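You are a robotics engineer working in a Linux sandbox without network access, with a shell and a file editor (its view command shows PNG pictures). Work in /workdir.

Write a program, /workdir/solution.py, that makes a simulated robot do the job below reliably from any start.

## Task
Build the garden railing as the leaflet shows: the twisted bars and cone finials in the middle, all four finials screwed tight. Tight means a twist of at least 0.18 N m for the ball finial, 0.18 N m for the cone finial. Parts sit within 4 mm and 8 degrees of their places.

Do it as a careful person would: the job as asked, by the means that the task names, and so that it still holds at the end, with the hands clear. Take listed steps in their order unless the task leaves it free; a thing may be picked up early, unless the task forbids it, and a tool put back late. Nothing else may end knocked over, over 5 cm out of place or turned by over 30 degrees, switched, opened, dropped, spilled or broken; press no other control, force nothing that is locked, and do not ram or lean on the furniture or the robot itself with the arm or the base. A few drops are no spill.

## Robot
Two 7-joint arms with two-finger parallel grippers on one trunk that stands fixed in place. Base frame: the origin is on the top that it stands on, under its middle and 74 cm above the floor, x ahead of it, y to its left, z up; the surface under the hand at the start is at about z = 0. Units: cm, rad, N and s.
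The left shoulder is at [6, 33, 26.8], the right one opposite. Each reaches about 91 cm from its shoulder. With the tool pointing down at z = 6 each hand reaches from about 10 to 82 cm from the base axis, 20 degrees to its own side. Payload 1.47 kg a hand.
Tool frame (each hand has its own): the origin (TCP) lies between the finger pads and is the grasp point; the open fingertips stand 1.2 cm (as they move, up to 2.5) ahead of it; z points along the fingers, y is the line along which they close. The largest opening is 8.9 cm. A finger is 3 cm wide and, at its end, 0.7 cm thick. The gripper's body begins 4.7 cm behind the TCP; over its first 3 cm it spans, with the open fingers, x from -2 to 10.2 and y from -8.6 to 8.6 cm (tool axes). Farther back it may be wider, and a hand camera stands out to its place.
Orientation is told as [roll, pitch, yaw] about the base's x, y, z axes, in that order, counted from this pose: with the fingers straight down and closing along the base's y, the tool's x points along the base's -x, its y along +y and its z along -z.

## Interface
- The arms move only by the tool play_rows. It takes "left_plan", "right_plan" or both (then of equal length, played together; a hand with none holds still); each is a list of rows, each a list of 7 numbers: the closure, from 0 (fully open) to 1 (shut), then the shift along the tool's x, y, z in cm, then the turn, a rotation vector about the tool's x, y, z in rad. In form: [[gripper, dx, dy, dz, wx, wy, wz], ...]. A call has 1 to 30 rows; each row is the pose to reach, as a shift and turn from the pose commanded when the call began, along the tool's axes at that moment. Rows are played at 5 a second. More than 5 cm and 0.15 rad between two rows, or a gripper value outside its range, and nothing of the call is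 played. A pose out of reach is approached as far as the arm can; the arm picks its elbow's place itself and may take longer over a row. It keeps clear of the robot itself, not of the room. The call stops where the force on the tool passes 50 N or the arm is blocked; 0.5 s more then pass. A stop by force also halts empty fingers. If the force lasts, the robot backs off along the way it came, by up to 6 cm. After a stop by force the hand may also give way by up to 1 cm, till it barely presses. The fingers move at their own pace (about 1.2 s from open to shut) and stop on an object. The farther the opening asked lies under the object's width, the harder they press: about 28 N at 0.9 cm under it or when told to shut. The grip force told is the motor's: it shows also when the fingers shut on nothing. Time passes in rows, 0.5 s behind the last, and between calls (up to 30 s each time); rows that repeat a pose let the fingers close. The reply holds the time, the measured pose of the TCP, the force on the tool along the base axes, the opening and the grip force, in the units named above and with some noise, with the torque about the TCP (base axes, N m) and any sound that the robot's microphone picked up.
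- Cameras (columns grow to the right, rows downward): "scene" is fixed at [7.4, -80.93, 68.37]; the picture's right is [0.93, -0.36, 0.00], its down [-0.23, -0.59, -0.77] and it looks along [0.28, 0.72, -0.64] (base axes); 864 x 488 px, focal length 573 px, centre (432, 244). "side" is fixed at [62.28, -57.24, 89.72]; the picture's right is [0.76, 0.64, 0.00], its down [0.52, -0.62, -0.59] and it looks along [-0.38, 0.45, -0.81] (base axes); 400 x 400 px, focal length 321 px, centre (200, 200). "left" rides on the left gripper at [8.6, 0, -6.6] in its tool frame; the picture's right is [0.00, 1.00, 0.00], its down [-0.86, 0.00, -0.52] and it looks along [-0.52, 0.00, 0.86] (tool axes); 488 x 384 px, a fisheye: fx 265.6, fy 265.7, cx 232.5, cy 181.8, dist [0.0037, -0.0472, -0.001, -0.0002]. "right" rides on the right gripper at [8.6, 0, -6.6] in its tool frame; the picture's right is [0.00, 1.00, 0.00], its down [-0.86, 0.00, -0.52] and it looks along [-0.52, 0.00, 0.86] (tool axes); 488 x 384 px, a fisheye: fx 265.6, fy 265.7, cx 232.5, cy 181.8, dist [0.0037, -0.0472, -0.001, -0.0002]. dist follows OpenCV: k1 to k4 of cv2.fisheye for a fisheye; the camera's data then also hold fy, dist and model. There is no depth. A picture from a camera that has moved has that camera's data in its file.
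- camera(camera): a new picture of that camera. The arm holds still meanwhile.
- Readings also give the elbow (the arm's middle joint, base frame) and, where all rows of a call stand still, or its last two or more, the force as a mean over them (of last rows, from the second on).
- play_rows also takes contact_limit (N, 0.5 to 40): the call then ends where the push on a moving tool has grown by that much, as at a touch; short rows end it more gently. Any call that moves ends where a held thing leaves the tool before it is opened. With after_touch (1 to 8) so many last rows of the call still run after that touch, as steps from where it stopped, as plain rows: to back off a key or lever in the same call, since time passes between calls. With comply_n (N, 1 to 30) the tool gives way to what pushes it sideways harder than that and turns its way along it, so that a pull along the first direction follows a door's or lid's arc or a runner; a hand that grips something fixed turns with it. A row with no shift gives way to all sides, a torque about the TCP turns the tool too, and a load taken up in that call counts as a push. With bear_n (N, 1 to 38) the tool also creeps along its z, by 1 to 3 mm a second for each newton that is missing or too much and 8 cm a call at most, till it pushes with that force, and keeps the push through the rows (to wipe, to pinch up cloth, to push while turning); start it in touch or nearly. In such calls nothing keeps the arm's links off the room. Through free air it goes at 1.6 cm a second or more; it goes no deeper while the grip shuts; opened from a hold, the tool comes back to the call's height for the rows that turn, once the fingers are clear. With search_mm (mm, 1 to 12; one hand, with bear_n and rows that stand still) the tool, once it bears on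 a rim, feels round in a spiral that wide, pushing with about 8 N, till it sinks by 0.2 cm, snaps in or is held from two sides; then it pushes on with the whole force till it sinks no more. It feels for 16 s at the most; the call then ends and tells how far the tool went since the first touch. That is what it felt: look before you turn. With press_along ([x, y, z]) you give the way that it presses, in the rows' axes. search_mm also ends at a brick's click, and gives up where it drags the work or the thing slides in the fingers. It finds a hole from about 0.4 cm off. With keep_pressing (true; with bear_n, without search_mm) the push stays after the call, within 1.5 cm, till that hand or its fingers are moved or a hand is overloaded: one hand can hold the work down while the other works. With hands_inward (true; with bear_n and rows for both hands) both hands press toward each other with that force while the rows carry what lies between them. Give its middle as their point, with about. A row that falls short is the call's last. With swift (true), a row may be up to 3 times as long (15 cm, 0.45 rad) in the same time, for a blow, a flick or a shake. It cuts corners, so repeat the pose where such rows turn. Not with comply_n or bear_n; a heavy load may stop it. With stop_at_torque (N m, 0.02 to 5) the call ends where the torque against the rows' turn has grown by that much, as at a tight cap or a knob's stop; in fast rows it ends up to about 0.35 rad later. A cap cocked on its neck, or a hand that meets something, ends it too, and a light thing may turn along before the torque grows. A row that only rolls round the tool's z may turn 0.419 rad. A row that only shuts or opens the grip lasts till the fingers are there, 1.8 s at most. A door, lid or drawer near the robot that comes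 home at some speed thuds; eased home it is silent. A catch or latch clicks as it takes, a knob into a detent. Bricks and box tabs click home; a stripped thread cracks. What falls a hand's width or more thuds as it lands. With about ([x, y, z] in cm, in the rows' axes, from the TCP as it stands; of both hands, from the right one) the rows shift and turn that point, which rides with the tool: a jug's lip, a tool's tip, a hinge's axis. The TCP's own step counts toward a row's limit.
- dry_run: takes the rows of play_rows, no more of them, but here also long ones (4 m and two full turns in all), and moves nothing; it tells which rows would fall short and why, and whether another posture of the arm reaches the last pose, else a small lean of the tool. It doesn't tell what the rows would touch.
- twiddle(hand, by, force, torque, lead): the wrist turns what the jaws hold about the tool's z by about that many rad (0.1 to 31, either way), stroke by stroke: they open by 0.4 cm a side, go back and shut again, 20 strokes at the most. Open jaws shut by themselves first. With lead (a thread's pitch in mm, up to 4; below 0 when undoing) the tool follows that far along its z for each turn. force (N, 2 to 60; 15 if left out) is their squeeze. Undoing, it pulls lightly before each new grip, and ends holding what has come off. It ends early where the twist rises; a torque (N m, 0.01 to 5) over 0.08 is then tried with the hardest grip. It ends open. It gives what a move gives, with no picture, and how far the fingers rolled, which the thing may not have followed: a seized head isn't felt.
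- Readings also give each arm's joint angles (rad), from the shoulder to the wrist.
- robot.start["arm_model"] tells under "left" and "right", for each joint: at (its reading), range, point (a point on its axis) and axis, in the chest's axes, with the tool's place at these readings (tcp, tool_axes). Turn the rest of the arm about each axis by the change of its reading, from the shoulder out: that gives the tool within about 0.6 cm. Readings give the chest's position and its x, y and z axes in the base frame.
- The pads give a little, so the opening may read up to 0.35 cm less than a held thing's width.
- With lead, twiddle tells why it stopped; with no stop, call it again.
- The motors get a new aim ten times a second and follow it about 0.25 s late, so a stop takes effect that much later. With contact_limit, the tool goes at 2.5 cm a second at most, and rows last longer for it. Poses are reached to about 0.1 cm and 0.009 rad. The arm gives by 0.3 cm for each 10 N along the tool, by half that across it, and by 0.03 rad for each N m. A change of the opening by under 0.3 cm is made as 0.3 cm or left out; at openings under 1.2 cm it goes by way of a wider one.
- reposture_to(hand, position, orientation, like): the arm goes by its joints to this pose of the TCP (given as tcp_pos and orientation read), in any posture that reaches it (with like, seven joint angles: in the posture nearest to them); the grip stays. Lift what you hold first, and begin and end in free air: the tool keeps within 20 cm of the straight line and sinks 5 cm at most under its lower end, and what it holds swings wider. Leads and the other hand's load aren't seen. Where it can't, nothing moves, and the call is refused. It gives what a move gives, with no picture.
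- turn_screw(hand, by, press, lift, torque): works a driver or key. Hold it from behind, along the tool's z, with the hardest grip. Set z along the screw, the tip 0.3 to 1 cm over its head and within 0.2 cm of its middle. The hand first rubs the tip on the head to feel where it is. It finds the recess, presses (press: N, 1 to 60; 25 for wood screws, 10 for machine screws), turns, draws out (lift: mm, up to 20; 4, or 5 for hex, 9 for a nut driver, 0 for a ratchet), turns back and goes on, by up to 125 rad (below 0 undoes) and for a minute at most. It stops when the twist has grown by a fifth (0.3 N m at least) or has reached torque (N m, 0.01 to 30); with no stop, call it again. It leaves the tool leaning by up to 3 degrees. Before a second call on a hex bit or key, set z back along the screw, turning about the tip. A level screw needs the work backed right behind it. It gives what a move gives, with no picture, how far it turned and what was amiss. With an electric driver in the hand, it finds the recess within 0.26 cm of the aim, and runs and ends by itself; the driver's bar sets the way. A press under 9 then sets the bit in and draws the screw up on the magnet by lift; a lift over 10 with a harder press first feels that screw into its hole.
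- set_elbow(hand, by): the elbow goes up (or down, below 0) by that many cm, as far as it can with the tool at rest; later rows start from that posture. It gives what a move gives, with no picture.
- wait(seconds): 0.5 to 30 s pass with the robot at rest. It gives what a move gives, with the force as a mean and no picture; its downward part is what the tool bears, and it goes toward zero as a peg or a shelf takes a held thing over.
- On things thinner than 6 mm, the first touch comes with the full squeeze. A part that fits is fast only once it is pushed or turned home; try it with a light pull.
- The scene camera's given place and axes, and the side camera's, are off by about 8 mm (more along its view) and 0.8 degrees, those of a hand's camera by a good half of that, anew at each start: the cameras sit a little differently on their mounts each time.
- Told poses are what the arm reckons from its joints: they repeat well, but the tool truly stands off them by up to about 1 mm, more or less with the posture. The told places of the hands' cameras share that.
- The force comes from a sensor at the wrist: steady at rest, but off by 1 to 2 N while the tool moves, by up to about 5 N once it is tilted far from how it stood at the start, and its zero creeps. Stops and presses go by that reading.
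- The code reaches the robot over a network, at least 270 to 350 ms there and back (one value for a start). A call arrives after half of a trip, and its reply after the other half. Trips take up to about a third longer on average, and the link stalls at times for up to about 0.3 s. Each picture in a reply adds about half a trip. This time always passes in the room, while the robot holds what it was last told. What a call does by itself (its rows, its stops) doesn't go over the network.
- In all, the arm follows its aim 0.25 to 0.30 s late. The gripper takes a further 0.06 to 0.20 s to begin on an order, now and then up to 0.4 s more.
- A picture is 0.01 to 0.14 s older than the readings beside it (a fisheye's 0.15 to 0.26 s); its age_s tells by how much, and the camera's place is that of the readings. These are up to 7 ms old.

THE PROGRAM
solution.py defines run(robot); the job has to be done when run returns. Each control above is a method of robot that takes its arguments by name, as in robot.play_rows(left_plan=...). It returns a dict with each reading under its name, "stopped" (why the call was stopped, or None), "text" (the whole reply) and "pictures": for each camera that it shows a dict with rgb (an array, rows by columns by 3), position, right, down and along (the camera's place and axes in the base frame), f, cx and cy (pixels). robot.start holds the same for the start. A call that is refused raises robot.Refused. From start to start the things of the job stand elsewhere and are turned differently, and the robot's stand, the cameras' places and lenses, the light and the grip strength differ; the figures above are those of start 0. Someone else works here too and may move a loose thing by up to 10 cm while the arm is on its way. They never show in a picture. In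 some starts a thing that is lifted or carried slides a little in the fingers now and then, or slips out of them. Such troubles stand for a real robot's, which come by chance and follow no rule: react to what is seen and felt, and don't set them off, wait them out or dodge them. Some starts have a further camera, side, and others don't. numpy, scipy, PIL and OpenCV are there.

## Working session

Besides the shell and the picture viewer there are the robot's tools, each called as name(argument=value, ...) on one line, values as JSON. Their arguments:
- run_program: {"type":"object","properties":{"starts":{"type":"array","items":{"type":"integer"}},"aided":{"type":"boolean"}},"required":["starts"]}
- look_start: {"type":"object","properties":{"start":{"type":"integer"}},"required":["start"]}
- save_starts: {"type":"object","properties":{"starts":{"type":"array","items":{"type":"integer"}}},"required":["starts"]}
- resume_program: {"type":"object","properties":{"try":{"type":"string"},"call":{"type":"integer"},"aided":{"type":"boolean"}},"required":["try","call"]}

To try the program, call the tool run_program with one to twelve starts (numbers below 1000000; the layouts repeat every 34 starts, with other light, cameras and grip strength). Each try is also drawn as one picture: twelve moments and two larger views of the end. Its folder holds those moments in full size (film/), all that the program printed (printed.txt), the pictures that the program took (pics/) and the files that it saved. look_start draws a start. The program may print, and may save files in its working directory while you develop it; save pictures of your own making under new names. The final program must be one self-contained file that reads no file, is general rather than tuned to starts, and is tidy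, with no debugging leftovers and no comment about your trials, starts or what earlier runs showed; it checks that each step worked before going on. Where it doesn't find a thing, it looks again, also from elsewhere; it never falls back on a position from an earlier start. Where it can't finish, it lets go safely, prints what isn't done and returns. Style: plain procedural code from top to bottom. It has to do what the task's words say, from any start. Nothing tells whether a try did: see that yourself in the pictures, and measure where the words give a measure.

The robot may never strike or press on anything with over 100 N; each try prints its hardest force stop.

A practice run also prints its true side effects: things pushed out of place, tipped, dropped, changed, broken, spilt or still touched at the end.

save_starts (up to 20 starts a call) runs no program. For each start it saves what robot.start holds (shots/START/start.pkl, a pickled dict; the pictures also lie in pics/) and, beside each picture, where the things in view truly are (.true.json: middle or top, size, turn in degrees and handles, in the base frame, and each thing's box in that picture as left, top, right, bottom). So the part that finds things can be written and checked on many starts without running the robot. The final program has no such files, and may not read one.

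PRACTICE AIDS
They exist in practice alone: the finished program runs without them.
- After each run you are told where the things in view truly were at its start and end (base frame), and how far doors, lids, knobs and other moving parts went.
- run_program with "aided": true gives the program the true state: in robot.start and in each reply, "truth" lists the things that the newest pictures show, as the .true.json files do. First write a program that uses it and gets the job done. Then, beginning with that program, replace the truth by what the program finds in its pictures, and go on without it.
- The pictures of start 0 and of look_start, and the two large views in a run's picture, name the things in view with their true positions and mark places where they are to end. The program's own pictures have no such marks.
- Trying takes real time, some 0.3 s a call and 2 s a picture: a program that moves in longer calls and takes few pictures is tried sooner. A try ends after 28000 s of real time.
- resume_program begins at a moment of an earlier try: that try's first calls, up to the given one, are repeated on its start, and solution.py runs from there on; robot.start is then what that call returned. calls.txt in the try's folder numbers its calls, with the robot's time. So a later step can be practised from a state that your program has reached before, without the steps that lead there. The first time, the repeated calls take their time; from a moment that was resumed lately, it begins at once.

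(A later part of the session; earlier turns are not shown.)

```bash
cd /workdir; cat dev/p5_steps.py
```

```text
# ---------------------------------------------------------------- planning a carry

STEPS = [("twisted", -4.0), ("twisted", 4.0), ("plain", -12.0), ("plain", 12.0), ("straight", 0.0),
         *[("knuckle", x) for x in SOCKET_X], ("scrolled", 0.0),
         ("cone", -4.0), ("cone", 4.0), ("ball", -12.0), ("ball", 12.0)]
NAMES = {"twisted": "twisted bar", "plain": "plain bar", "straight": "straight rail", "scrolled": "scrolled rail",
         "knuckle": "knuckle", "cone": "cone finial", "ball": "ball finial"}
PIN_TOP, THREAD_START = SOCKET_FLOOR + BAR_LENGTH, 20.0
SEAT_Z = {"twisted": 1.2, "plain": 1.2, "straight": 14.7, "knuckle": 15.5, "scrolled": 18.5, "cone": 19.3, "ball": 19.3}
GRIPS = {  # height of the gripped point on the upright part, its width there, and how far the fingertips go past it
    "twisted": (12.85, 1.2, 0.63), "plain": (12.85, 1.2, 0.63), "straight": (0.4, 2.4, 1.0),
    "scrolled": (0.4, 2.4, 1.0), "knuckle": (1.5, 2.7, 1.2), "ball": (2.55, 2.7, 0.65), "cone": (2.2, 2.58, 1.2)}
SYMMETRY = {"twisted": 4, "plain": 4, "straight": 2, "scrolled": 2, "knuckle": 12, "ball": 12, "cone": 12}
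TWIST = 0.28  # N m to which the finials are screwed
TURNING_TIPS = {"cone": 21.0, "ball": 21.9}  # height of the fingertips while they spin a finial, clear of the scroll
TIGHTENING_TIPS = {"cone": 20.9, "ball": 21.42}  # and while they tighten it, on either side of the scroll
SLANTS = [  # grips on a lying round part: (tilt along it, side of the camera, roll round it, cost)
    *[(tilt, side, 0, 0) for tilt, side in ((0.4, -1), (0.56, -1), (0.5, 1), (0.95, 1), (1.05, 1), (1.15, 1))],
    *[(0.55, side, roll, 1 + 4 * abs(roll)) for side in (1, -1) for roll in (0.35, -0.35, 0.55, -0.55)]]
ROUGH_LEANS = [  # pitch and roll of the tool in grips that only serve to move a part
    (0, 0), (0.5, 0), (-0.5, 0), (0, 0.3), (0, -0.3), (0, 0.6), (0, -0.6), (0.9, 0),
    *product((0.5, -0.5), (0.35, -0.35))]


def entry_z(kind):
    return SOCKET_TOP if kind in BARS else PIN_TOP


def hover_z(kind):
    return entry_z(kind) + 1.3 + SLIP * (kind in BARS) + 1.5 * (kind in RAILS) + 1.2 * (kind in FINIALS)


def off_table(tool, width):
    """The tool pose, raised till the fingertips are clear of the table at this opening."""
    tips = apply(tool, level(rectangle(1.5, width / 2 + 0.7), tip_ahead(width)))
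    return raised(tool, max(0.13 - tips[:, 2].min(), 0))


def grip_on(point, axes, width, bite):
    """The tool pose that has the point between the pads."""
    return off_table(pose(point, axes) @ pose((0.6 * axes[2, 0], 0, bite - tip_ahead(width))), width)


def holds(kind, frame):
    """Ways to hold a part so that it can be seated or stood up: tool poses, and the part's pose in each of them."""
    height, width, bite = GRIPS[kind]
    ways = []
    if kind in RAILS and lean(frame) > 0.2:
        return []
    if not lying(frame):
        for tilt in (0, 0.2, -0.2) if kind in RAILS else (0, 0.3, -0.3, 0.6, -0.6):
            turned = [frame @ flat_pose(0, 0, 0, spin) for spin in spins(SYMMETRY[kind])]
            tools = [grip_on(apply(own, (0, 0, height)), own[:3, :3] @ turn((0, tilt, 0)) @ DOWNWARD, width, bite)
                     for own in turned]
            helds = [inverse(tool) @ own for tool, own in zip(tools, turned)]
            ways.append({"helds": helds, "tools": tools, "cost": 4 * abs(tilt)})
    else:
        slants = SLANTS
        if kind in BARS:
            height, slants = 13.1 if kind == "twisted" else 10, [(tilt, 1, 0, 0) for tilt in (0.55, 0.8, 1.0)]
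        for tilt, side, roll, cost in slants:
            for end in [frame, frame @ pose((0, 0, KNUCKLE_HIGH), DOWNWARD)][:1 + (kind == "knuckle")]:
                level_axes = tool_pose((0, 0, 0), heading(end[:3, 2]), tilt)[:3, :3] * (side, side, 1)
                tool = grip_on(apply(end, (0, 0, height)), turn(roll * end[:3, 2]) @ level_axes, width, 1.1)
                own = inverse(tool) @ end
                held = own @ flat_pose(0, 0, 0, heading(own[1, :2]) - np.pi / 2)
                ways.append({"helds": [held], "tools": [tool], "cost": cost})
    return [dict(way, kind=kind, height=height, width=width, open=width + play_room, cost=way["cost"] + extra)
            for play_room, extra in ((2.6, 0), (1.3, 3)) for way in ways]


def rough_holds(thing):
    """Ways to hold a part anyhow, only to bring it to a better place; the easiest that have room round the gripper."""
    kind, frame = thing["kind"], thing["pose"]
    axis, ways = frame[:3, 0 if kind in RAILS else 2], []
    boxes, bases = fixtures([thing, *of_kind("rest")]), column("left") + column("right")
    if kind in PROFILES:
        piece = apply(frame, SHAPES[kind]["points"]) - middle_of(kind, frame)
        starts = [(0, aside, yaw, 0, lying(frame) * (abs(np.sin(yaw)) + 2 * abs(np.sin(2 * yaw))) + abs(aside))
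                  for yaw in spins(12) for aside in (0, 0.8, -0.8)]
    else:
        section = level(rectangle(1.2, 0.4), 0)[:, [2, 0, 1]] if kind in RAILS else level(rectangle(0.65, 0.65), 0)
        piece = section @ frame[:3, :3].T
        starts = [(offset, 0, yaw, -np.arcsin(axis[2]) * np.cos(yaw), abs(offset) / 2)
                  for yaw in spins(2) for offset in (0, 2, -2, 4.5, -4.5, 7, -7)[:5 if kind in BARS else 7]]
    for start, (pitch, roll), bite, play_room in product(starts, ROUGH_LEANS, (1.0, 0.5), (2.6, 1.1)):
        offset, aside, yaw, slope, cost = start
        axes = tool_pose((0, 0, 0), heading(axis) + yaw, slope + pitch, roll)[:3, :3]
        across = piece @ axes[:, 1]
        centring = (across.max() + across.min()) / 2
        point = middle_of(kind, frame) + offset * axis + aside * axes[:, 0] + centring * axes[:, 1]
        tool, width = grip_on(point, axes, np.ptp(across), bite), np.ptp(across)
        spheres = hand_spheres(width + play_room)
        room, own = [(box_distance(each, apply(tool, spheres[:, :3])) - spheres[:, 3]).min() for each in (boxes, bases)]
        room = min(room, eased(own, S["leeway"]))
        cost += (2 * abs(pitch) + 4 * abs(roll) + 2 * (pitch > 0.6) + (bite < 1) + 1.5 * (play_room < 2)
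                 - 2 * min(room - 1, 0))
        ways += [{"helds": [inverse(tool) @ frame], "tools": [tool], "cost": cost, "kind": kind, "width": width,
                  "open": width + play_room, "rough": True}] * bool(room > 0)
    return sorted(ways, key=lambda way: way["cost"])[:250 if S["leeway"] else 60]


def approach(tool):
    """Tool poses from which a thing is looked at and then taken."""
    return [raised(tool @ pose((0, 0, -5)), 3), tool @ pose((0, 0, -3)), tool]


def sightings(kind, held, above):
    """Tool poses that show the seat under this pose on either side of the held part, and a bar's end against wood."""
    tool = above @ inverse(held)
    across, eye = tool[:3, 1], tool @ LENS
    back = np.cross(across, UP) * np.sign(np.cross(across, UP) @ (tool[:3, 0] + 0.5 * tool[:3, 2]))
    gaze = np.arctan2(-eye[:3, 2] @ back, -eye[2, 2])
    away = max((eye[2, 3] - entry_z(kind)) * np.tan(gaze - 0.4) - (eye - tool)[:3, 3] @ back, -2.5)
    beyond = above[:3, 3] + np.linspace(0, above[2, 3] / (eye - above)[2, 3], 20)[:, None] * (above - eye)[:3, 3]
    for more in (0, -1, 1, -2, 2, -3, 3, 4, 5, 6, 0):
        shifts = [(away + more) * back + side * 3.0 * across for side in (1, -1)]
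        if kind not in BARS or any(box_distance(boxes_of(S["foot"]), beyond + shift).min() > 1.5 for shift in shifts):
            break
    return [shifted(tool, shift) for shift in shifts]


def seatings(kind, held, x):
    """Tool paths that show the seat from both sides, and then bring the held part into it."""
    if kind in FINIALS and held[2, 2] > -0.99:
        return []
    options = []
    for spin in spins(SYMMETRY[kind]):
        seat = foot() @ flat_pose(x, 0, THREAD_START if kind in FINIALS else SEAT_Z[kind], spin)
        seated, above = seat @ inverse(held), raised(seat, hover_z(kind) - seat[2, 3])
        strokes = [seated @ flat_pose(0, 0, 0, angle) for angle in (0.9, -0.9) if kind in FINIALS]
        options.append({"path": [*sightings(kind, held, above), above @ inverse(held), *strokes, seated], "spin": spin,
                        "cost": 0.5 * abs(np.cos(spin)) * (kind not in RAILS)})
    return options


def settings(held, places):
    """Tool paths that set a held part down at one of the (pose, cost) places; a steep tool leaves it leaning."""
    options = []
    for frame, cost in places:
        tools = [frame @ flat_pose(0, 0, 0, spin) @ inverse(held) for spin in spins(1 + lying(frame))]
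        tool = max(tools, key=lambda tool: -tool[2, 2])
        steepest = 1.12 if tool[2, 0] > 0.3 else 0.56 if tool[2, 0] < -0.3 else 0.8
        extra = max(lean(tool @ pose(axes=DOWNWARD)) - steepest, 0)
        if extra < 0.14:
            hinge = np.cross(tool[:3, 2], -UP)
            tip = pose(frame[:3, 3] + UP * 1.15 * np.sin(extra), turn(hinge / max(norm(hinge), 1e-9) * extra))
            tool = tip @ shifted(tool, -frame[:3, 3])
            path = [raised(tool, 4), tool @ pose((0, 0, -4)), tool]
            options.append({"path": path, "cost": cost + 5 * extra, "frame": frame})
    return options


def plan_carry(thing, places, deliveries, rough=False):
    """Hands and holds that take the thing at one of the (pose, cost) places and deliver it; the best come first."""
    plans = []
    by_hold = zip(*[rough_holds(thing) if rough else holds(thing["kind"], frame) for frame, _ in places])
    for same in sorted(by_hold, key=lambda same: same[0]["cost"]):
        hold = same[0]
        if any(plan["sure"] and plan["cost"] < hold["cost"] for plan in plans):
            break
        paths = deliveries(hold["helds"][0])
        grips = [{"path": approach(tool), "held": held, "cost": cost, "frame": frame}
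                 for each, (frame, cost) in zip(same, places) for tool, held in zip(each["tools"], each["helds"])]
        for hand in HANDS if paths else ():
            takes = roomy(choose(hand, grips, hold["open"], skip=[thing, *of_kind("rest")], alone=True))
            gives = takes and roomy(choose(hand, paths, hold["width"] + 1, skip=[thing], alone=True))
            if gives:
                safe = all((rough or best["room"] > 0.55) and not best["flip"] and not failures(hand, best)
                           for best in (takes[0], gives[0]))
                score = takes[0]["score"] + gives[0]["score"] - hold["cost"] - 0.5 * (hand != S["busy"])
                plans.append(dict(hold, hand=hand, takes=takes, sure=safe, score=score))
    return sorted(plans, key=lambda plan: -plan["score"])


def roomy(ranked):
    return [option for option in ranked if option["room"] > 0]


def free_places(thing, rest):
    """Places on free parts of the table, with their costs, for the thing resting in this pose."""
    far, right, left = S["edges"]
    spots = np.array(list(product(np.arange(14, min(far, 80) - 8, 4), np.arange(right + 10, left - 9, 4), [1.5])))
    room = box_distance(fixtures([thing]) + column("left") + column("right"), spots)
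    reach = np.min([abs(np.linalg.norm((spots - shoulder(hand))[:, :2], axis=1) - 40) for hand in HANDS], 0)
    cost = np.linalg.norm(spots - thing["pose"][:3, 3], axis=1) / 25 - np.minimum(room, 12) / 3 + reach / 20
    cost += 100 * ((room < 4.5) | (reach > 19) | (box_distance(S["tried"], spots) < 0))
    body, places = load_spheres(thing["kind"], rest), []
    while len(places) < 80 and cost.min() < 50:
        k = cost.argmin()
        frames = [flat_pose(*spots[k, :2], 0, spin) for spin in spins(12)]
        places += [(frame @ rest, cost[k]) for frame in frames
                   if (box_distance(fixtures([thing]), apply(frame, body[:, :3])) - body[:, 3]).min() > 2.5]
        cost[np.linalg.norm(spots - spots[k], axis=1) < 9] = 100
    return [(frame, price - places[0][1]) for frame, price in places]


def good_places(thing, rest, deliveries):
    """The free places from which the thing, resting in this pose, is best taken on, and the least score of doing so."""
    places = free_places(thing, rest)
    symmetric = thing["kind"] in PROFILES and not lying(rest)
    samples = [(frame, 0) for frame, _ in places[::12 if symmetric else 1]]
    plans = plan_carry(thing, samples, deliveries) if places else []
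    least = plans[0]["score"] - 1 if plans else -np.inf
    good = [grip["frame"] for plan in plans for grip in plan["takes"]
            if plan["score"] - plan["takes"][0]["score"] + grip["score"] > least]
    return [(frame, cost) for frame, cost in places
            if any(apart(frame, each)[0] < 0.1 and (symmetric or apart(frame, each)[1] < 0.1) for each in good)], least


def tipped(kind, angle):
    """The pose of a part on the table, its middle over the origin: a rail rolled by the angle, another part tilted."""
    axes = turn((angle, 0, 0) if kind in RAILS else (0, angle, 0))
    return grounded(kind, pose(axes=axes) @ pose((0, 0, -MIDDLES[kind])))


def plan_stopover(thing, to_seat, to_beat):
    """Plans that put the thing down where it is taken on better: upright or, if that is awkward, lying."""
    kind, frame = thing["kind"], thing["pose"]
    plans, rest, landing = [], np.eye(4), np.eye(4)
    if kind in PROFILES or kind in BARS and not lying(frame):
        upright, then = good_places(thing, rest, to_seat)
        plans = [dict(plan, places=upright, score=min(plan["score"], then) - 1.5)
                 for plan in plan_carry(thing, [(frame, 0)], lambda held: settings(held, upright))[:1]]
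        if max([to_beat] + [plan["score"] for plan in plans]) > 2:
            return plans
    if kind in RAILS:
        roll = roll_of(frame)
        landing = tipped(kind, np.copysign(max(abs(roll) - 0.75, min(abs(roll), 0.7)), roll))
    elif kind in BARS and lying(frame):
        rest = landing = tipped(kind, np.pi / 2)
    elif lying(frame):
        rest = tipped(kind, min(POSTURES[kind], key=lambda tilt: abs(tilt - lean(frame))))
        landing = tipped(kind, lean(frame))
    if kind in PROFILES and lying(frame):
        places, least = good_places(thing, rest, lambda held: settings(held, upright))
        then = min(least, then) - 1.5
    else:
        places, then = good_places(thing, rest, to_seat)
    places = [(place @ inverse(rest) @ landing, cost) for place, cost in places]
    return plans + [dict(plan, places=places, score=min(plan["score"], then) - 1.5 - len(S["tried"]))
                    for plan in plan_carry(thing, [(frame, 0)], lambda held: settings(held, places), rough=True)[:1]]


def on_railing(thing):
    """Whether a loose part touches the railing, where it may be in the way."""
    body = load_spheres(thing["kind"], thing["pose"])[3 * (thing["kind"] in BARS):]
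    boxes = [box for part in (S["foot"], *built()) for box in boxes_of(part)]
    return (box_distance(boxes, body[:, :3]) - body[:, 3]).min() < 0.5


def plan_step(kind, x):
    """Chooses a part and how to carry it: to its seat, or to a better place on the table, or not at all (None)."""
< truncated lines 256-624 >
...6), 0.06, 2):
        slid = held_height(hold) - entry
        debug("gauge", round(slid, 2), reading(hand, "contact_force"))
        hold.update(held=shifted(hold["held"], -slid * tool_now(hand)[2, :3]), gauged=True)
    lift(hold, hover_z(hold["kind"]))


def press(hold, rolls=(0, 0, 0), **how):
    """Bears down on the held part while it is turned about its axis by these angles."""
    hand, part = hold["hand"], S["aim"][hold["hand"]] @ hold["held"]
    play(hand, [part @ flat_pose(0, 0, 0, roll) @ inverse(hold["held"]) for roll in rolls],
         bear_n=5, press_along=[float(v) for v in -S["aim"][hand][2, :3]], **how)
    say(f"press {held_height(hold):.2f}", hand)
    check_hold()


def entered(hold, entry):
    return held_height(hold) < entry - (0.11 if hold["kind"] in FINIALS else 0.45)


def try_in(hold, seat, entry):
    """Lowers the held part from over its seat till it touches. Returns whether it got as low as the rim."""
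    if not come_over(hold, seat, entry):
        lower(hold, entry - 0.8, 0.06 if hold["kind"] in FINIALS else 0.08)
    if hold["kind"] in BARS and entry - 0.45 < held_height(hold) < entry - 0.1:
        lower(hold, entry - 0.8, limit=5)
    tr(hold["kind"], seat[:3, 3])
    say(f"in {held_height(hold) - entry:.2f}", hold["hand"])
    return held_height(hold) < entry + 0.2


def held_by_pin(hold):
    return hold["kind"] in BARS and gap_now(hold["hand"]) < 1.0


def turn_in(hold, seat, entry):
    """Tries a bar that may have turned in the fingers at one angle after another, till it goes in."""
    for angle in (0.11, -0.11, 0.22, -0.22, 0.33, -0.33):
        if entered(hold, entry):
            return
        lift(hold, entry + 1.3)
        debug("turn", angle)
        if not try_in(hold, seat @ flat_pose(0, 0, 0, angle), entry):
            return


def hop_in(hold, seat, entry):
    """Sets the part lightly on one spot after another, the likeliest first, till it goes in."""
    spots = np.stack(np.meshgrid(*[np.linspace(-0.4, 0.4, 33)] * 2), -1)
    chance = sum(weight * np.exp(-0.5 * (spots ** 2).sum(2) / spread ** 2)
                 for weight, spread in ((1, 0.07), (0.06, 0.16)))
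    turns = np.array([1, -1, 0, 1, -1, 0, 1, -1]) * 0.007 * (hold["kind"] in RAILS)
    for angle in turns[:8 if hold["kind"] in BARS else 5]:
        if entered(hold, entry):
            return
        chance[abs(spots - (inverse(seat) @ held_pose(hold))[:2, 3]).max(2) < 0.06] *= 0.4 if angle else 0.1
        aim = spots[np.unravel_index(cv2.blur(chance, (5, 5)).argmax(), chance.shape)]
        chance[abs(spots - aim).max(2) < 0.06] *= 0.6
        lift(hold, entry + 1.3)
        debug("hop", aim)
        if not try_in(hold, seat @ flat_pose(*aim, 0, angle), entry):
            return


def sits_right(hold):
    """Whether a part that went lower than the rim did so by going in, rather than by swinging in the fingers."""
    if hold["kind"] in RAILS:
        seen = dict(hold, gauged=True)
        pause()
        measure_held(seen, [look(hold["hand"])])
        return apart(seen["held"], hold["held"])[1] < 0.04
    return hold["kind"] not in FINIALS or held_height(hold) > THREAD_START - 0.25


def enter(hold, seat, entry):
    """Lowers the held part over the rim of its seat, feeling for the way in if need be. Returns whether it went in."""
    if try_in(hold, seat, entry):
        if hold["kind"] in PROFILES and not entered(hold, entry):
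            press(hold, search_mm=3)
        if held_by_pin(hold):
            turn_in(hold, seat, entry)
        hop_in(hold, seat, entry)
    return entered(hold, entry) and sits_right(hold)


def push_home(hold):
    """Lowers a part that has entered its seat as far as it goes. Returns whether it has come to rest on something."""
    kind = hold["kind"]
    wiggle = {"rolls": np.array([1, 0, -1, 0, 1, 0, -1, 0]) * (0.01 if kind in RAILS else 0.1)}
    for help_it in (wiggle if kind in RAILS else {"search_mm": 2}, wiggle, None):
        touched = lower(hold, SEAT_Z[kind] - 0.7, 0.2, 5)
        say(f"down {held_height(hold) - SEAT_Z[kind]:.2f}", hold["hand"])
        if not touched or held_height(hold) < SEAT_Z[kind] + 0.4 or not help_it:
            return touched
        press(hold, **help_it)


def run_down(hand, kind, axis):
    """Spins a finial that sits on its pin till it begins to resist."""
    yaw, height = heading(-tool_now(hand)[:2, 0]), TURNING_TIPS[kind] + tip_ahead(GRIPS[kind][1])
    label("screw")
    for _ in range(9):
        reply = keep(S["robot"].twiddle(hand=hand, by=6.2, force=15, lead=0.1))
        S["aim"][hand], S["closure"][hand], S["hold"] = tool_now(hand), 1 - gap_now(hand) / OPEN, None
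        say("twiddle", hand)
        if reply["stopped"]:
            return
        slide(hand, tool_pose((*axis, height + 0.3), yaw), step=0.2, contact_limit=6)
        slide(hand, raised(S["aim"][hand], height - tool_now(hand)[2, 3]), step=0.1, contact_limit=6)


def leave_seat(hand, width):
    set_gap(hand, width + 1.6)
    S["hold"] = None
    slide(hand, raised(S["aim"][hand], max(PIN_TOP + 9.5 - S["aim"][hand][2, 3], 0)))


def straddle(thing, x, tips, offset, yaws, stroke):
    """Brings a hand's open fingers down round a finial on its pin, shifted by offset toward the middle of the railing.

    Returns the hand and the tool poses at the two ends of a stroke, or None.
    """
    width, seat, options = GRIPS[thing["kind"]][1], foot() @ pose((x, 0, 0)), []
    for yaw in yaws:
        place = seat[:3, 3] + offset * inward(seat) + (tips + tip_ahead(width)) * UP
        tool = tool_pose(place, heading(foot()[:3, 0]) + yaw)
        ends = [seat @ flat_pose(0, 0, 0, angle) @ inverse(seat) @ tool for angle in (stroke, -stroke)]
        options.append({"path": [raised(tool, 7), tool, *ends], "cost": 0})
    for hand in (S["busy"], other(S["busy"])):
        ranked = choose(hand, options, width + 1.6, skip=[thing], alone=True)
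        if roomy(ranked):
            employ(hand)
            set_gap(hand, width + 1.6)
            option = go(ranked)
            if option and not slide(hand, option["path"][1], step=0.4, contact_limit=5):
                short = option["path"][1][2, 3] - tool_now(hand)[2, 3]
                slide(hand, raised(S["aim"][hand], short), step=0.1, contact_limit=5)
                return hand, option["path"][2:]
            leave_seat(hand, width)
    return None


def tighten(thing, x):
    """Turns a finial in short, slow strokes with the hardest grip.

    Returns whether it has resisted the full twist twice, or None if the fingers find no finial there.
    """
    kind, width, stops = thing["kind"], GRIPS[thing["kind"]][1], 0
    hand, ends = straddle(thing, x, TIGHTENING_TIPS[kind], 0.6, spins(2), 0.3) or (None, None)
    if hand is None:
        return False
    label("tighten")
    for _ in range(8):
        slide(hand, ends[0], contact_limit=6)
        if set_gap(hand, 0) < 1.0:
            leave_seat(hand, width)
            return None
        stopped = play(hand, [between(*ends, share) for share in np.arange(1, 31) / 30], stop_at_torque=TWIST)
        say(f"stroke {apart(ends[0], tool_now(hand))[1]:.2f}", hand)
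        set_gap(hand, width + 1.0)
        stops += "torque grew" in (stopped or "")
        if stops == 2:
            break
    leave_seat(hand, width)
    return stops == 2


def fasten(thing, x):
    """Makes a finial tight, spinning it farther on as long as it is not down. Returns the same as tighten."""
    kind = thing["kind"]
    for _ in range(3):
        tight = thing["pose"][2, 3] < SEAT_Z[kind] + 0.35 and tighten(thing, x)
        if tight or tight is None:
            return tight
        hand, _ = straddle(thing, x, TURNING_TIPS[kind], 0, spins(4), 0.9) or (None, None)
        if hand:
            run_down(hand, kind, apply(foot(), (x, 0, 0))[:2])
            leave_seat(hand, GRIPS[kind][1])
        thing["pose"] = foot() @ pose((x, 0, SEAT_Z[kind]))
    return False


def inspect(kind, x):
    """Looks at a seat from the side. Returns the pose of the part that is there, or None."""
    model, best = SHAPES[kind], (None, 0.36)
    if kind in BARS:
        model = dict(model, points=np.maximum(model["points"], (-1, -1, 9)))
    label("check " + kind)
    yaws = sorted(heading(foot()[:3, 1]) + np.array([0, 0.5, -0.5, np.pi, np.pi + 0.5, np.pi - 0.5]),
                  key=lambda yaw: abs(wrap(yaw - heading(-S["aim"][S["busy"]][:2, 0]))))
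    for first in (0, 3):
        for view in view_at(apply(foot(), (x, 0, 18)), (22, 27, 33), np.roll(yaws, first), (-0.3, 0)):
            best = max([best, *seat_fits(view, kind, model, x)], key=lambda entry: entry[1])
        tr(kind, apply(foot(), (x, 0, SEAT_Z[kind])))
        if best[0] is not None:
            break
    return best[0]


def seat_fits(view, kind, model, x):
    """Poses and merits of a part that is in its seat, or stuck above it."""
    fit_railing([without(view, [(SHAPES[kind], foot() @ pose((x, 0, SEAT_Z[kind])))])], foot())
    fits = []
    for rise in (0, 0.7, 1.4, 2.1, 2.8, 3.5):
        frame, quality = fit_pose([view], model, foot() @ pose((x, 0, SEAT_Z[kind] + rise)),
                                  (0.05, 0.05, 0.3, 0, 0.02 * (kind in RAILS), 0), (4, 3, 2, 2))
        fits.append((frame, quality - 0.1 * (rise > 0)))
    debug("check", kind, [(round(frame[2, 3] - SEAT_Z[kind], 2), round(quality, 2)) for frame, quality in fits])
    return fits


def bring_in(hold, x, option):
    """Measures the held part and its seat, and brings the one into the other."""
    kind = hold["kind"]
    for attempt in range(5):
        railing, held = foot(), hold["held"]
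        seat = sight(hold, x, option["spin"])
        if apart(railing, foot())[0] > 1.5 or apart(held, hold["held"])[1] > 0.2:
            option = carry(hold, seatings(kind, hold["held"], x))
            continue
        if not hold.get("gauged") and (attempt or kind in BARS + FINIALS):
            gauge(hold, seat)
            seat = sight(hold, x, option["spin"])
        seat = seat @ flat_pose(0, 0, 0, (0, 0, 0.1, -0.1, 0)[attempt] * (kind in BARS))
        if enter(hold, seat, entry_z(kind)) and (kind in FINIALS or push_home(hold)):
            return
        hold["gauged"] = False
        lift(hold, hover_z(kind))
    blame(option)
    raise Astray(f"the {NAMES[kind]} does not go in")


def put(hold, x):
    """Carries the held part into its seat and lets go. Returns whether it was felt to be home."""
    hand, kind = hold["hand"], hold["kind"]
    label("put " + kind)
    option = carry(hold, seatings(kind, hold["held"], x))
    try:
        bring_in(hold, x, option)
        home = abs(held_height(hold) - SEAT_Z[kind]) < 0.45
        if kind in FINIALS:
            run_down(hand, kind, held_pose(hold)[:2, 3])
    except Astray:
        if gap_now(hand) > EMPTY:
            raise
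        home = False
    leave_seat(hand, hold["width"])
    hold["thing"]["pose"] = foot() @ pose((x, 0, SEAT_Z[kind]))
    return home


def confirm(thing, x, home):
    """Checks a part that was put in its seat, and counts it as built if it is right. Returns whether it is."""
    kind, found = thing["kind"], inspect(thing["kind"], x)
    if kind in FINIALS:
        thing["pose"] = thing["pose"] if found is None else found
        home = tighten(thing, x) if found is None else fasten(thing, x)
        found = None if home is None else inspect(kind, x)
    if found is None:
        print(f"The {NAMES[kind]} does not show in its seat; looking for it on the table.")
        forget(thing)
        survey(kind)
        forget(*[each for each in loose(kind) if home and apart(each["pose"], thing["pose"])[0] < 1.5])
        if not (home and missing(kind)):
            return False
        found = thing["pose"]
        S["things"].append(thing)
    thing["pose"] = found
    thing.pop("stowed", None)
    if abs(found[2, 3] - SEAT_Z[kind]) < (0.6 if home else 0.3) and (home or kind not in FINIALS):
        thing["seat"] = flat_pose(x, 0, SEAT_Z[kind], 0)
        move_foot(foot())
    elif kind in FINIALS:
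        raise Stuck(f"the {NAMES[kind]} does not get tight")
    return "seat" in thing


# ---------------------------------------------------------------- the job

def build_in(kind, x):
    """Does one step of the leaflet, looking the table over again whenever something has gone astray."""
    stale, S["failed"], S["tried"] = False, [], []
    for _ in range(30):
        thing = None
        try:
            if stale or not loose(kind):
                survey(kind)
                stale = False
            if not loose(kind):
                raise Stuck(f"no loose {NAMES[kind]} is found")
            for S["leeway"] in (0.0, 1.0):
                thing, plan = plan_step(kind, x)
                if plan:
                    break
            if plan is None:
                debug("PLAN drag", kind, thing["pose"][:3, 3], round(lean(thing["pose"]), 2))
                drag(thing)
                continue
            debug("PLAN", kind, x, plan["hand"], round(plan["score"], 1), round(plan["cost"], 1), "stop" * ("places" in plan), "rough" * ("rough" in plan), thing["pose"][:3, 3], round(lean(thing["pose"]), 2))
            hold, S["leeway"] = take(thing, plan), 0.0
            if hold and "places" in hold:
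                set_down(hold)
            elif hold and confirm(thing, x, put(hold, x)):
                return
        except (Astray, ValueError, S["robot"].Refused) as trouble:
            print(f"{trouble}; looking again")
            debug("ASTRAY", trouble, "" if isinstance(trouble, Astray) else __import__("traceback").format_exc())
            dev_count()
            give_back()
            forget(thing)
            stale, S["leeway"] = True, 0.0
    raise Stuck(f"the {NAMES[kind]} cannot be fitted")


def get_bearings():
    for _ in range(3):
        try:
            return first_survey()
        except (Astray, ValueError, S["robot"].Refused) as trouble:
            print(f"{trouble}; looking again")
            debug("ASTRAY", trouble, __import__("traceback").format_exc())
    raise Stuck("the foot rail is not found")


def run(robot):
    robot = Spy(robot)
    S.clear()
    S.update(robot=robot, reply=robot.start, arm={}, things=[], room=[], failed=[], tried=[], doubts=[], hold=None,
             leeway=0.0, busy="left", dice=np.random.default_rng(0), mount={hand: np.zeros(6) for hand in HANDS},
             parked=dict.fromkeys(HANDS, False), closure=dict.fromkeys(HANDS, 0.0))
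    S["aim"] = {hand: tool_now(hand) for hand in HANDS}
    load_arms(robot.start)
    todo = list(STEPS)
    try:
        get_bearings()
        while todo:
            build_in(*todo[0])
            del todo[0]
        print("The railing is built and all four finials are tight.")
    except Stuck as trouble:
        give_back()
        print(f"Stopped: {trouble}. Not done: {', '.join(NAMES[kind] for kind, _ in todo)}.")
    finally:
        dev_save()
    for hand in (S["busy"], other(S["busy"])):
        park(hand)
```

```bash
cd /workdir; cat tmp/z1.py; echo ------; cat tmp/y5.py; echo -----; cat tmp/ed.py; echo ----; cat dev/hooks.py; cat dev/build.sh; grep -n "travel(\|go(" dev/p*.py
```

```text
exec(open('/workdir/tmp/env.py').read())
d=load('023_start341'); S['failed']=[]
L=[l for l in d['log'] if 'clock' in l]
for l in L:
    if 2160<l['clock']<2200:
        print(l['clock'],l['call'],l['left_tcp_pos'],l['left_orientation'],l['left_contact_force'],l['left_joint angles'],(l['stopped'] or '')[:60])
        if l['stopped']: print(l['text'][-700:]); print(np.array(l['args']['left_plan']).round(2)); bad=l
S['reply']=bad; hand='left'; S['parked']={'left':False,'right':True}
S['things']=[t for t in S['things'] if not(t['kind']=='ball' and t['seat'][0,3]>0)]
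spheres=hand_spheres(5.3); boxes=obstacles(hand)+column(hand)
c,r=arm_spheres(hand,joints_now(hand)[None],spheres)
for k,b in enumerate(boxes):
    dd=(box_distance([b],c)[0]-r)[:-6 if k>=len(boxes)-4 else None]
    if dd.min()<2.5: print(k,b[0][:3,3].round(1),b[1],b[2],dd.min().round(2),dd.argmin()-len(spheres),c[0,dd.argmin()].round(1),spheres[dd.argmin()] if dd.argmin()<len(spheres) else '')
------
exec(open('/workdir/tmp/env.py').read())
import time
d=load('022_start324'); S['failed']=[]
L=[l for l in d['log'] if 'clock' in l and l['call']!='dry_run']
for clock in (1621.5,1741.5):
    S['reply']=[l for l in L if l['clock']<=clock][-1]; hand='right'
    S['aim']={h:tool_now(h) for h in HANDS}; S['parked']={'left':True,'right':False}; S['closure']={'left':0,'right':1}
    S['things']=[t for t in S['things'] if t['kind']!='ball']
    load_=load_spheres('ball',pose((0,0,1),turn((0,1.57,0))))
    for yaw in spins(4):
        goal=tool_pose((38,-12,6.8),yaw)
        R=choose(hand,[{'path':[goal],'cost':0}],3.7)
        for stray in (0,6,12):
            t=time.time(); w=route(hand,R[0]['joints'],goal,load_,False,stray)
            print(clock,round(yaw,1),stray,None if w is None else (w[0][:3,3].round(1),len(w[1])),round(time.time()-t,2))
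-----
def sub(p, pairs):
    s=open(p).read()
    for a,b in pairs:
        assert s.count(a)==1,(p,a,s.count(a))
        s=s.replace(a,b)
    open(p,'w').write(s)
def between(p,a,b,new):
    s=open(p).read(); i=s.index(a); j=s.index(b,i); open(p,'w').write(s[:i]+new+s[j:])
P1,P2,P3,P4,P5=['/workdir/dev/'+n for n in ('p1_shapes.py','p2_motion.py','p3_vision.py','p4_find.py','p5_steps.py')]
----


# DEV-BEGIN
import pickle, time
DEV = {"log": [], "pics": [], "t0": time.time(), "label": ""}
np.set_printoptions(precision=3, suppress=True, linewidth=200)
def debug(*a):
    with open("log.txt", "a") as f: print(f"[{S['reply']['clock']:.0f} p{len(DEV['pics'])}]", *a, file=f)
class Spy:
    def __init__(s, r): s.r = r; s.Refused = r.Refused; s.start = r.start
    def __getattr__(s, n):
        def f(**k):
            try: rep = getattr(s.r, n)(**k)
            except s.Refused as e:
                DEV["log"].append({"call": n, "args": k, "refused": str(e)}); raise
            DEV["log"].append({a: b for a, b in rep.items() if a != "pictures"} | {"call": n, "args": k})
            if "truth" in rep: DEV["truth"] = rep["truth"]
            if n == "camera" and len(DEV["pics"]) % 20 == 19: dev_save(False)
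            return rep
        return f
_look = look
def look(hand):
    v = _look(hand)
    DEV["pics"].append({k: x for k, x in v.items() if k not in ("image", "free", "rgb", "tints")} | {"joints": {h: joints_now(h) for h in HANDS}, "mount": S["mount"][hand].copy(), "label": DEV["label"], "call": len(DEV["log"]), "truth": DEV.get("truth")})
    return v
def debug_move(hand, r, short):
    if short or (r["stopped"] and "force on the tool changed" not in r["stopped"]) or "sound" in r["text"] or "heard" in r["text"]: say("MOVE", hand)
def say(tag,h):
    r=S['reply']; debug(tag,r[h+'_tcp_pos'],r[h+'_orientation'],'F',r[h+'_contact_force'],'gap',r[h+'_finger_gap'],*[l[:150] for l in r['text'].split('\n') if not l.startswith(('clock','left_','right_','chest')) and 'force on the tool changed' not in l and 'allow a turn' not in l])
def tr(name, near):
    T=[t for t in DEV.get('truth') or [] if name in t['name']]
    if T:
        t=min(T,key=lambda t:norm(np.array(t['centre'])-near)); debug('   TRUE',t['name'],t['centre'],t['foot_top_z'],t['yaw'],t['tilt'])
def dev_count():
    DEV["n"] = DEV.get("n", 0) + 1
    if DEV["n"] > 14: raise Stuck("dev limit")
def label(t): DEV["label"] = t
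def dev_save(end=True):
    pickle.dump({"log": DEV["log"], "pics": DEV["pics"], "start": {k: v for k, v in S["robot"].start.items() if k != "pictures"}, "S": {k: v for k, v in S.items() if k not in ("robot", "views")}}, open("data.pkl", "wb"))
    if end: print("real time", round(time.time() - DEV["t0"]), "cpu", round(time.process_time()), "MB", __import__("resource").getrusage(0).ru_maxrss // 1024)
# DEV-END
#!/bin/bash
cd /workdir/dev; cat p1_shapes.py p2_motion.py p3_vision.py hooks.py p4_find.py p5_steps.py "$@" > ../solution.py
dev/p2_motion.py:393:def travel(hand, option, load=None):
dev/p2_motion.py:422:def go(ranked, load=None, least=0.0, tries=6):
dev/p2_motion.py:425:        arrived = travel(option["hand"], option, load)
dev/p2_motion.py:439:        S["parked"][hand] = travel(hand, {"path": chain(hand, joints[None])[2], "joints": joints})
dev/p4_find.py:607:    return [look(hand)] if go(ranked, least=0.8, tries=4) else []
dev/p5_steps.py:326:    option = go(plan["takes"])
dev/p5_steps.py:369:    option = go(choose(hold["hand"], options, hold["width"] + 1), load)
dev/p5_steps.py:423:        if go([option]):
dev/p5_steps.py:757:            option = go(ranked)
```

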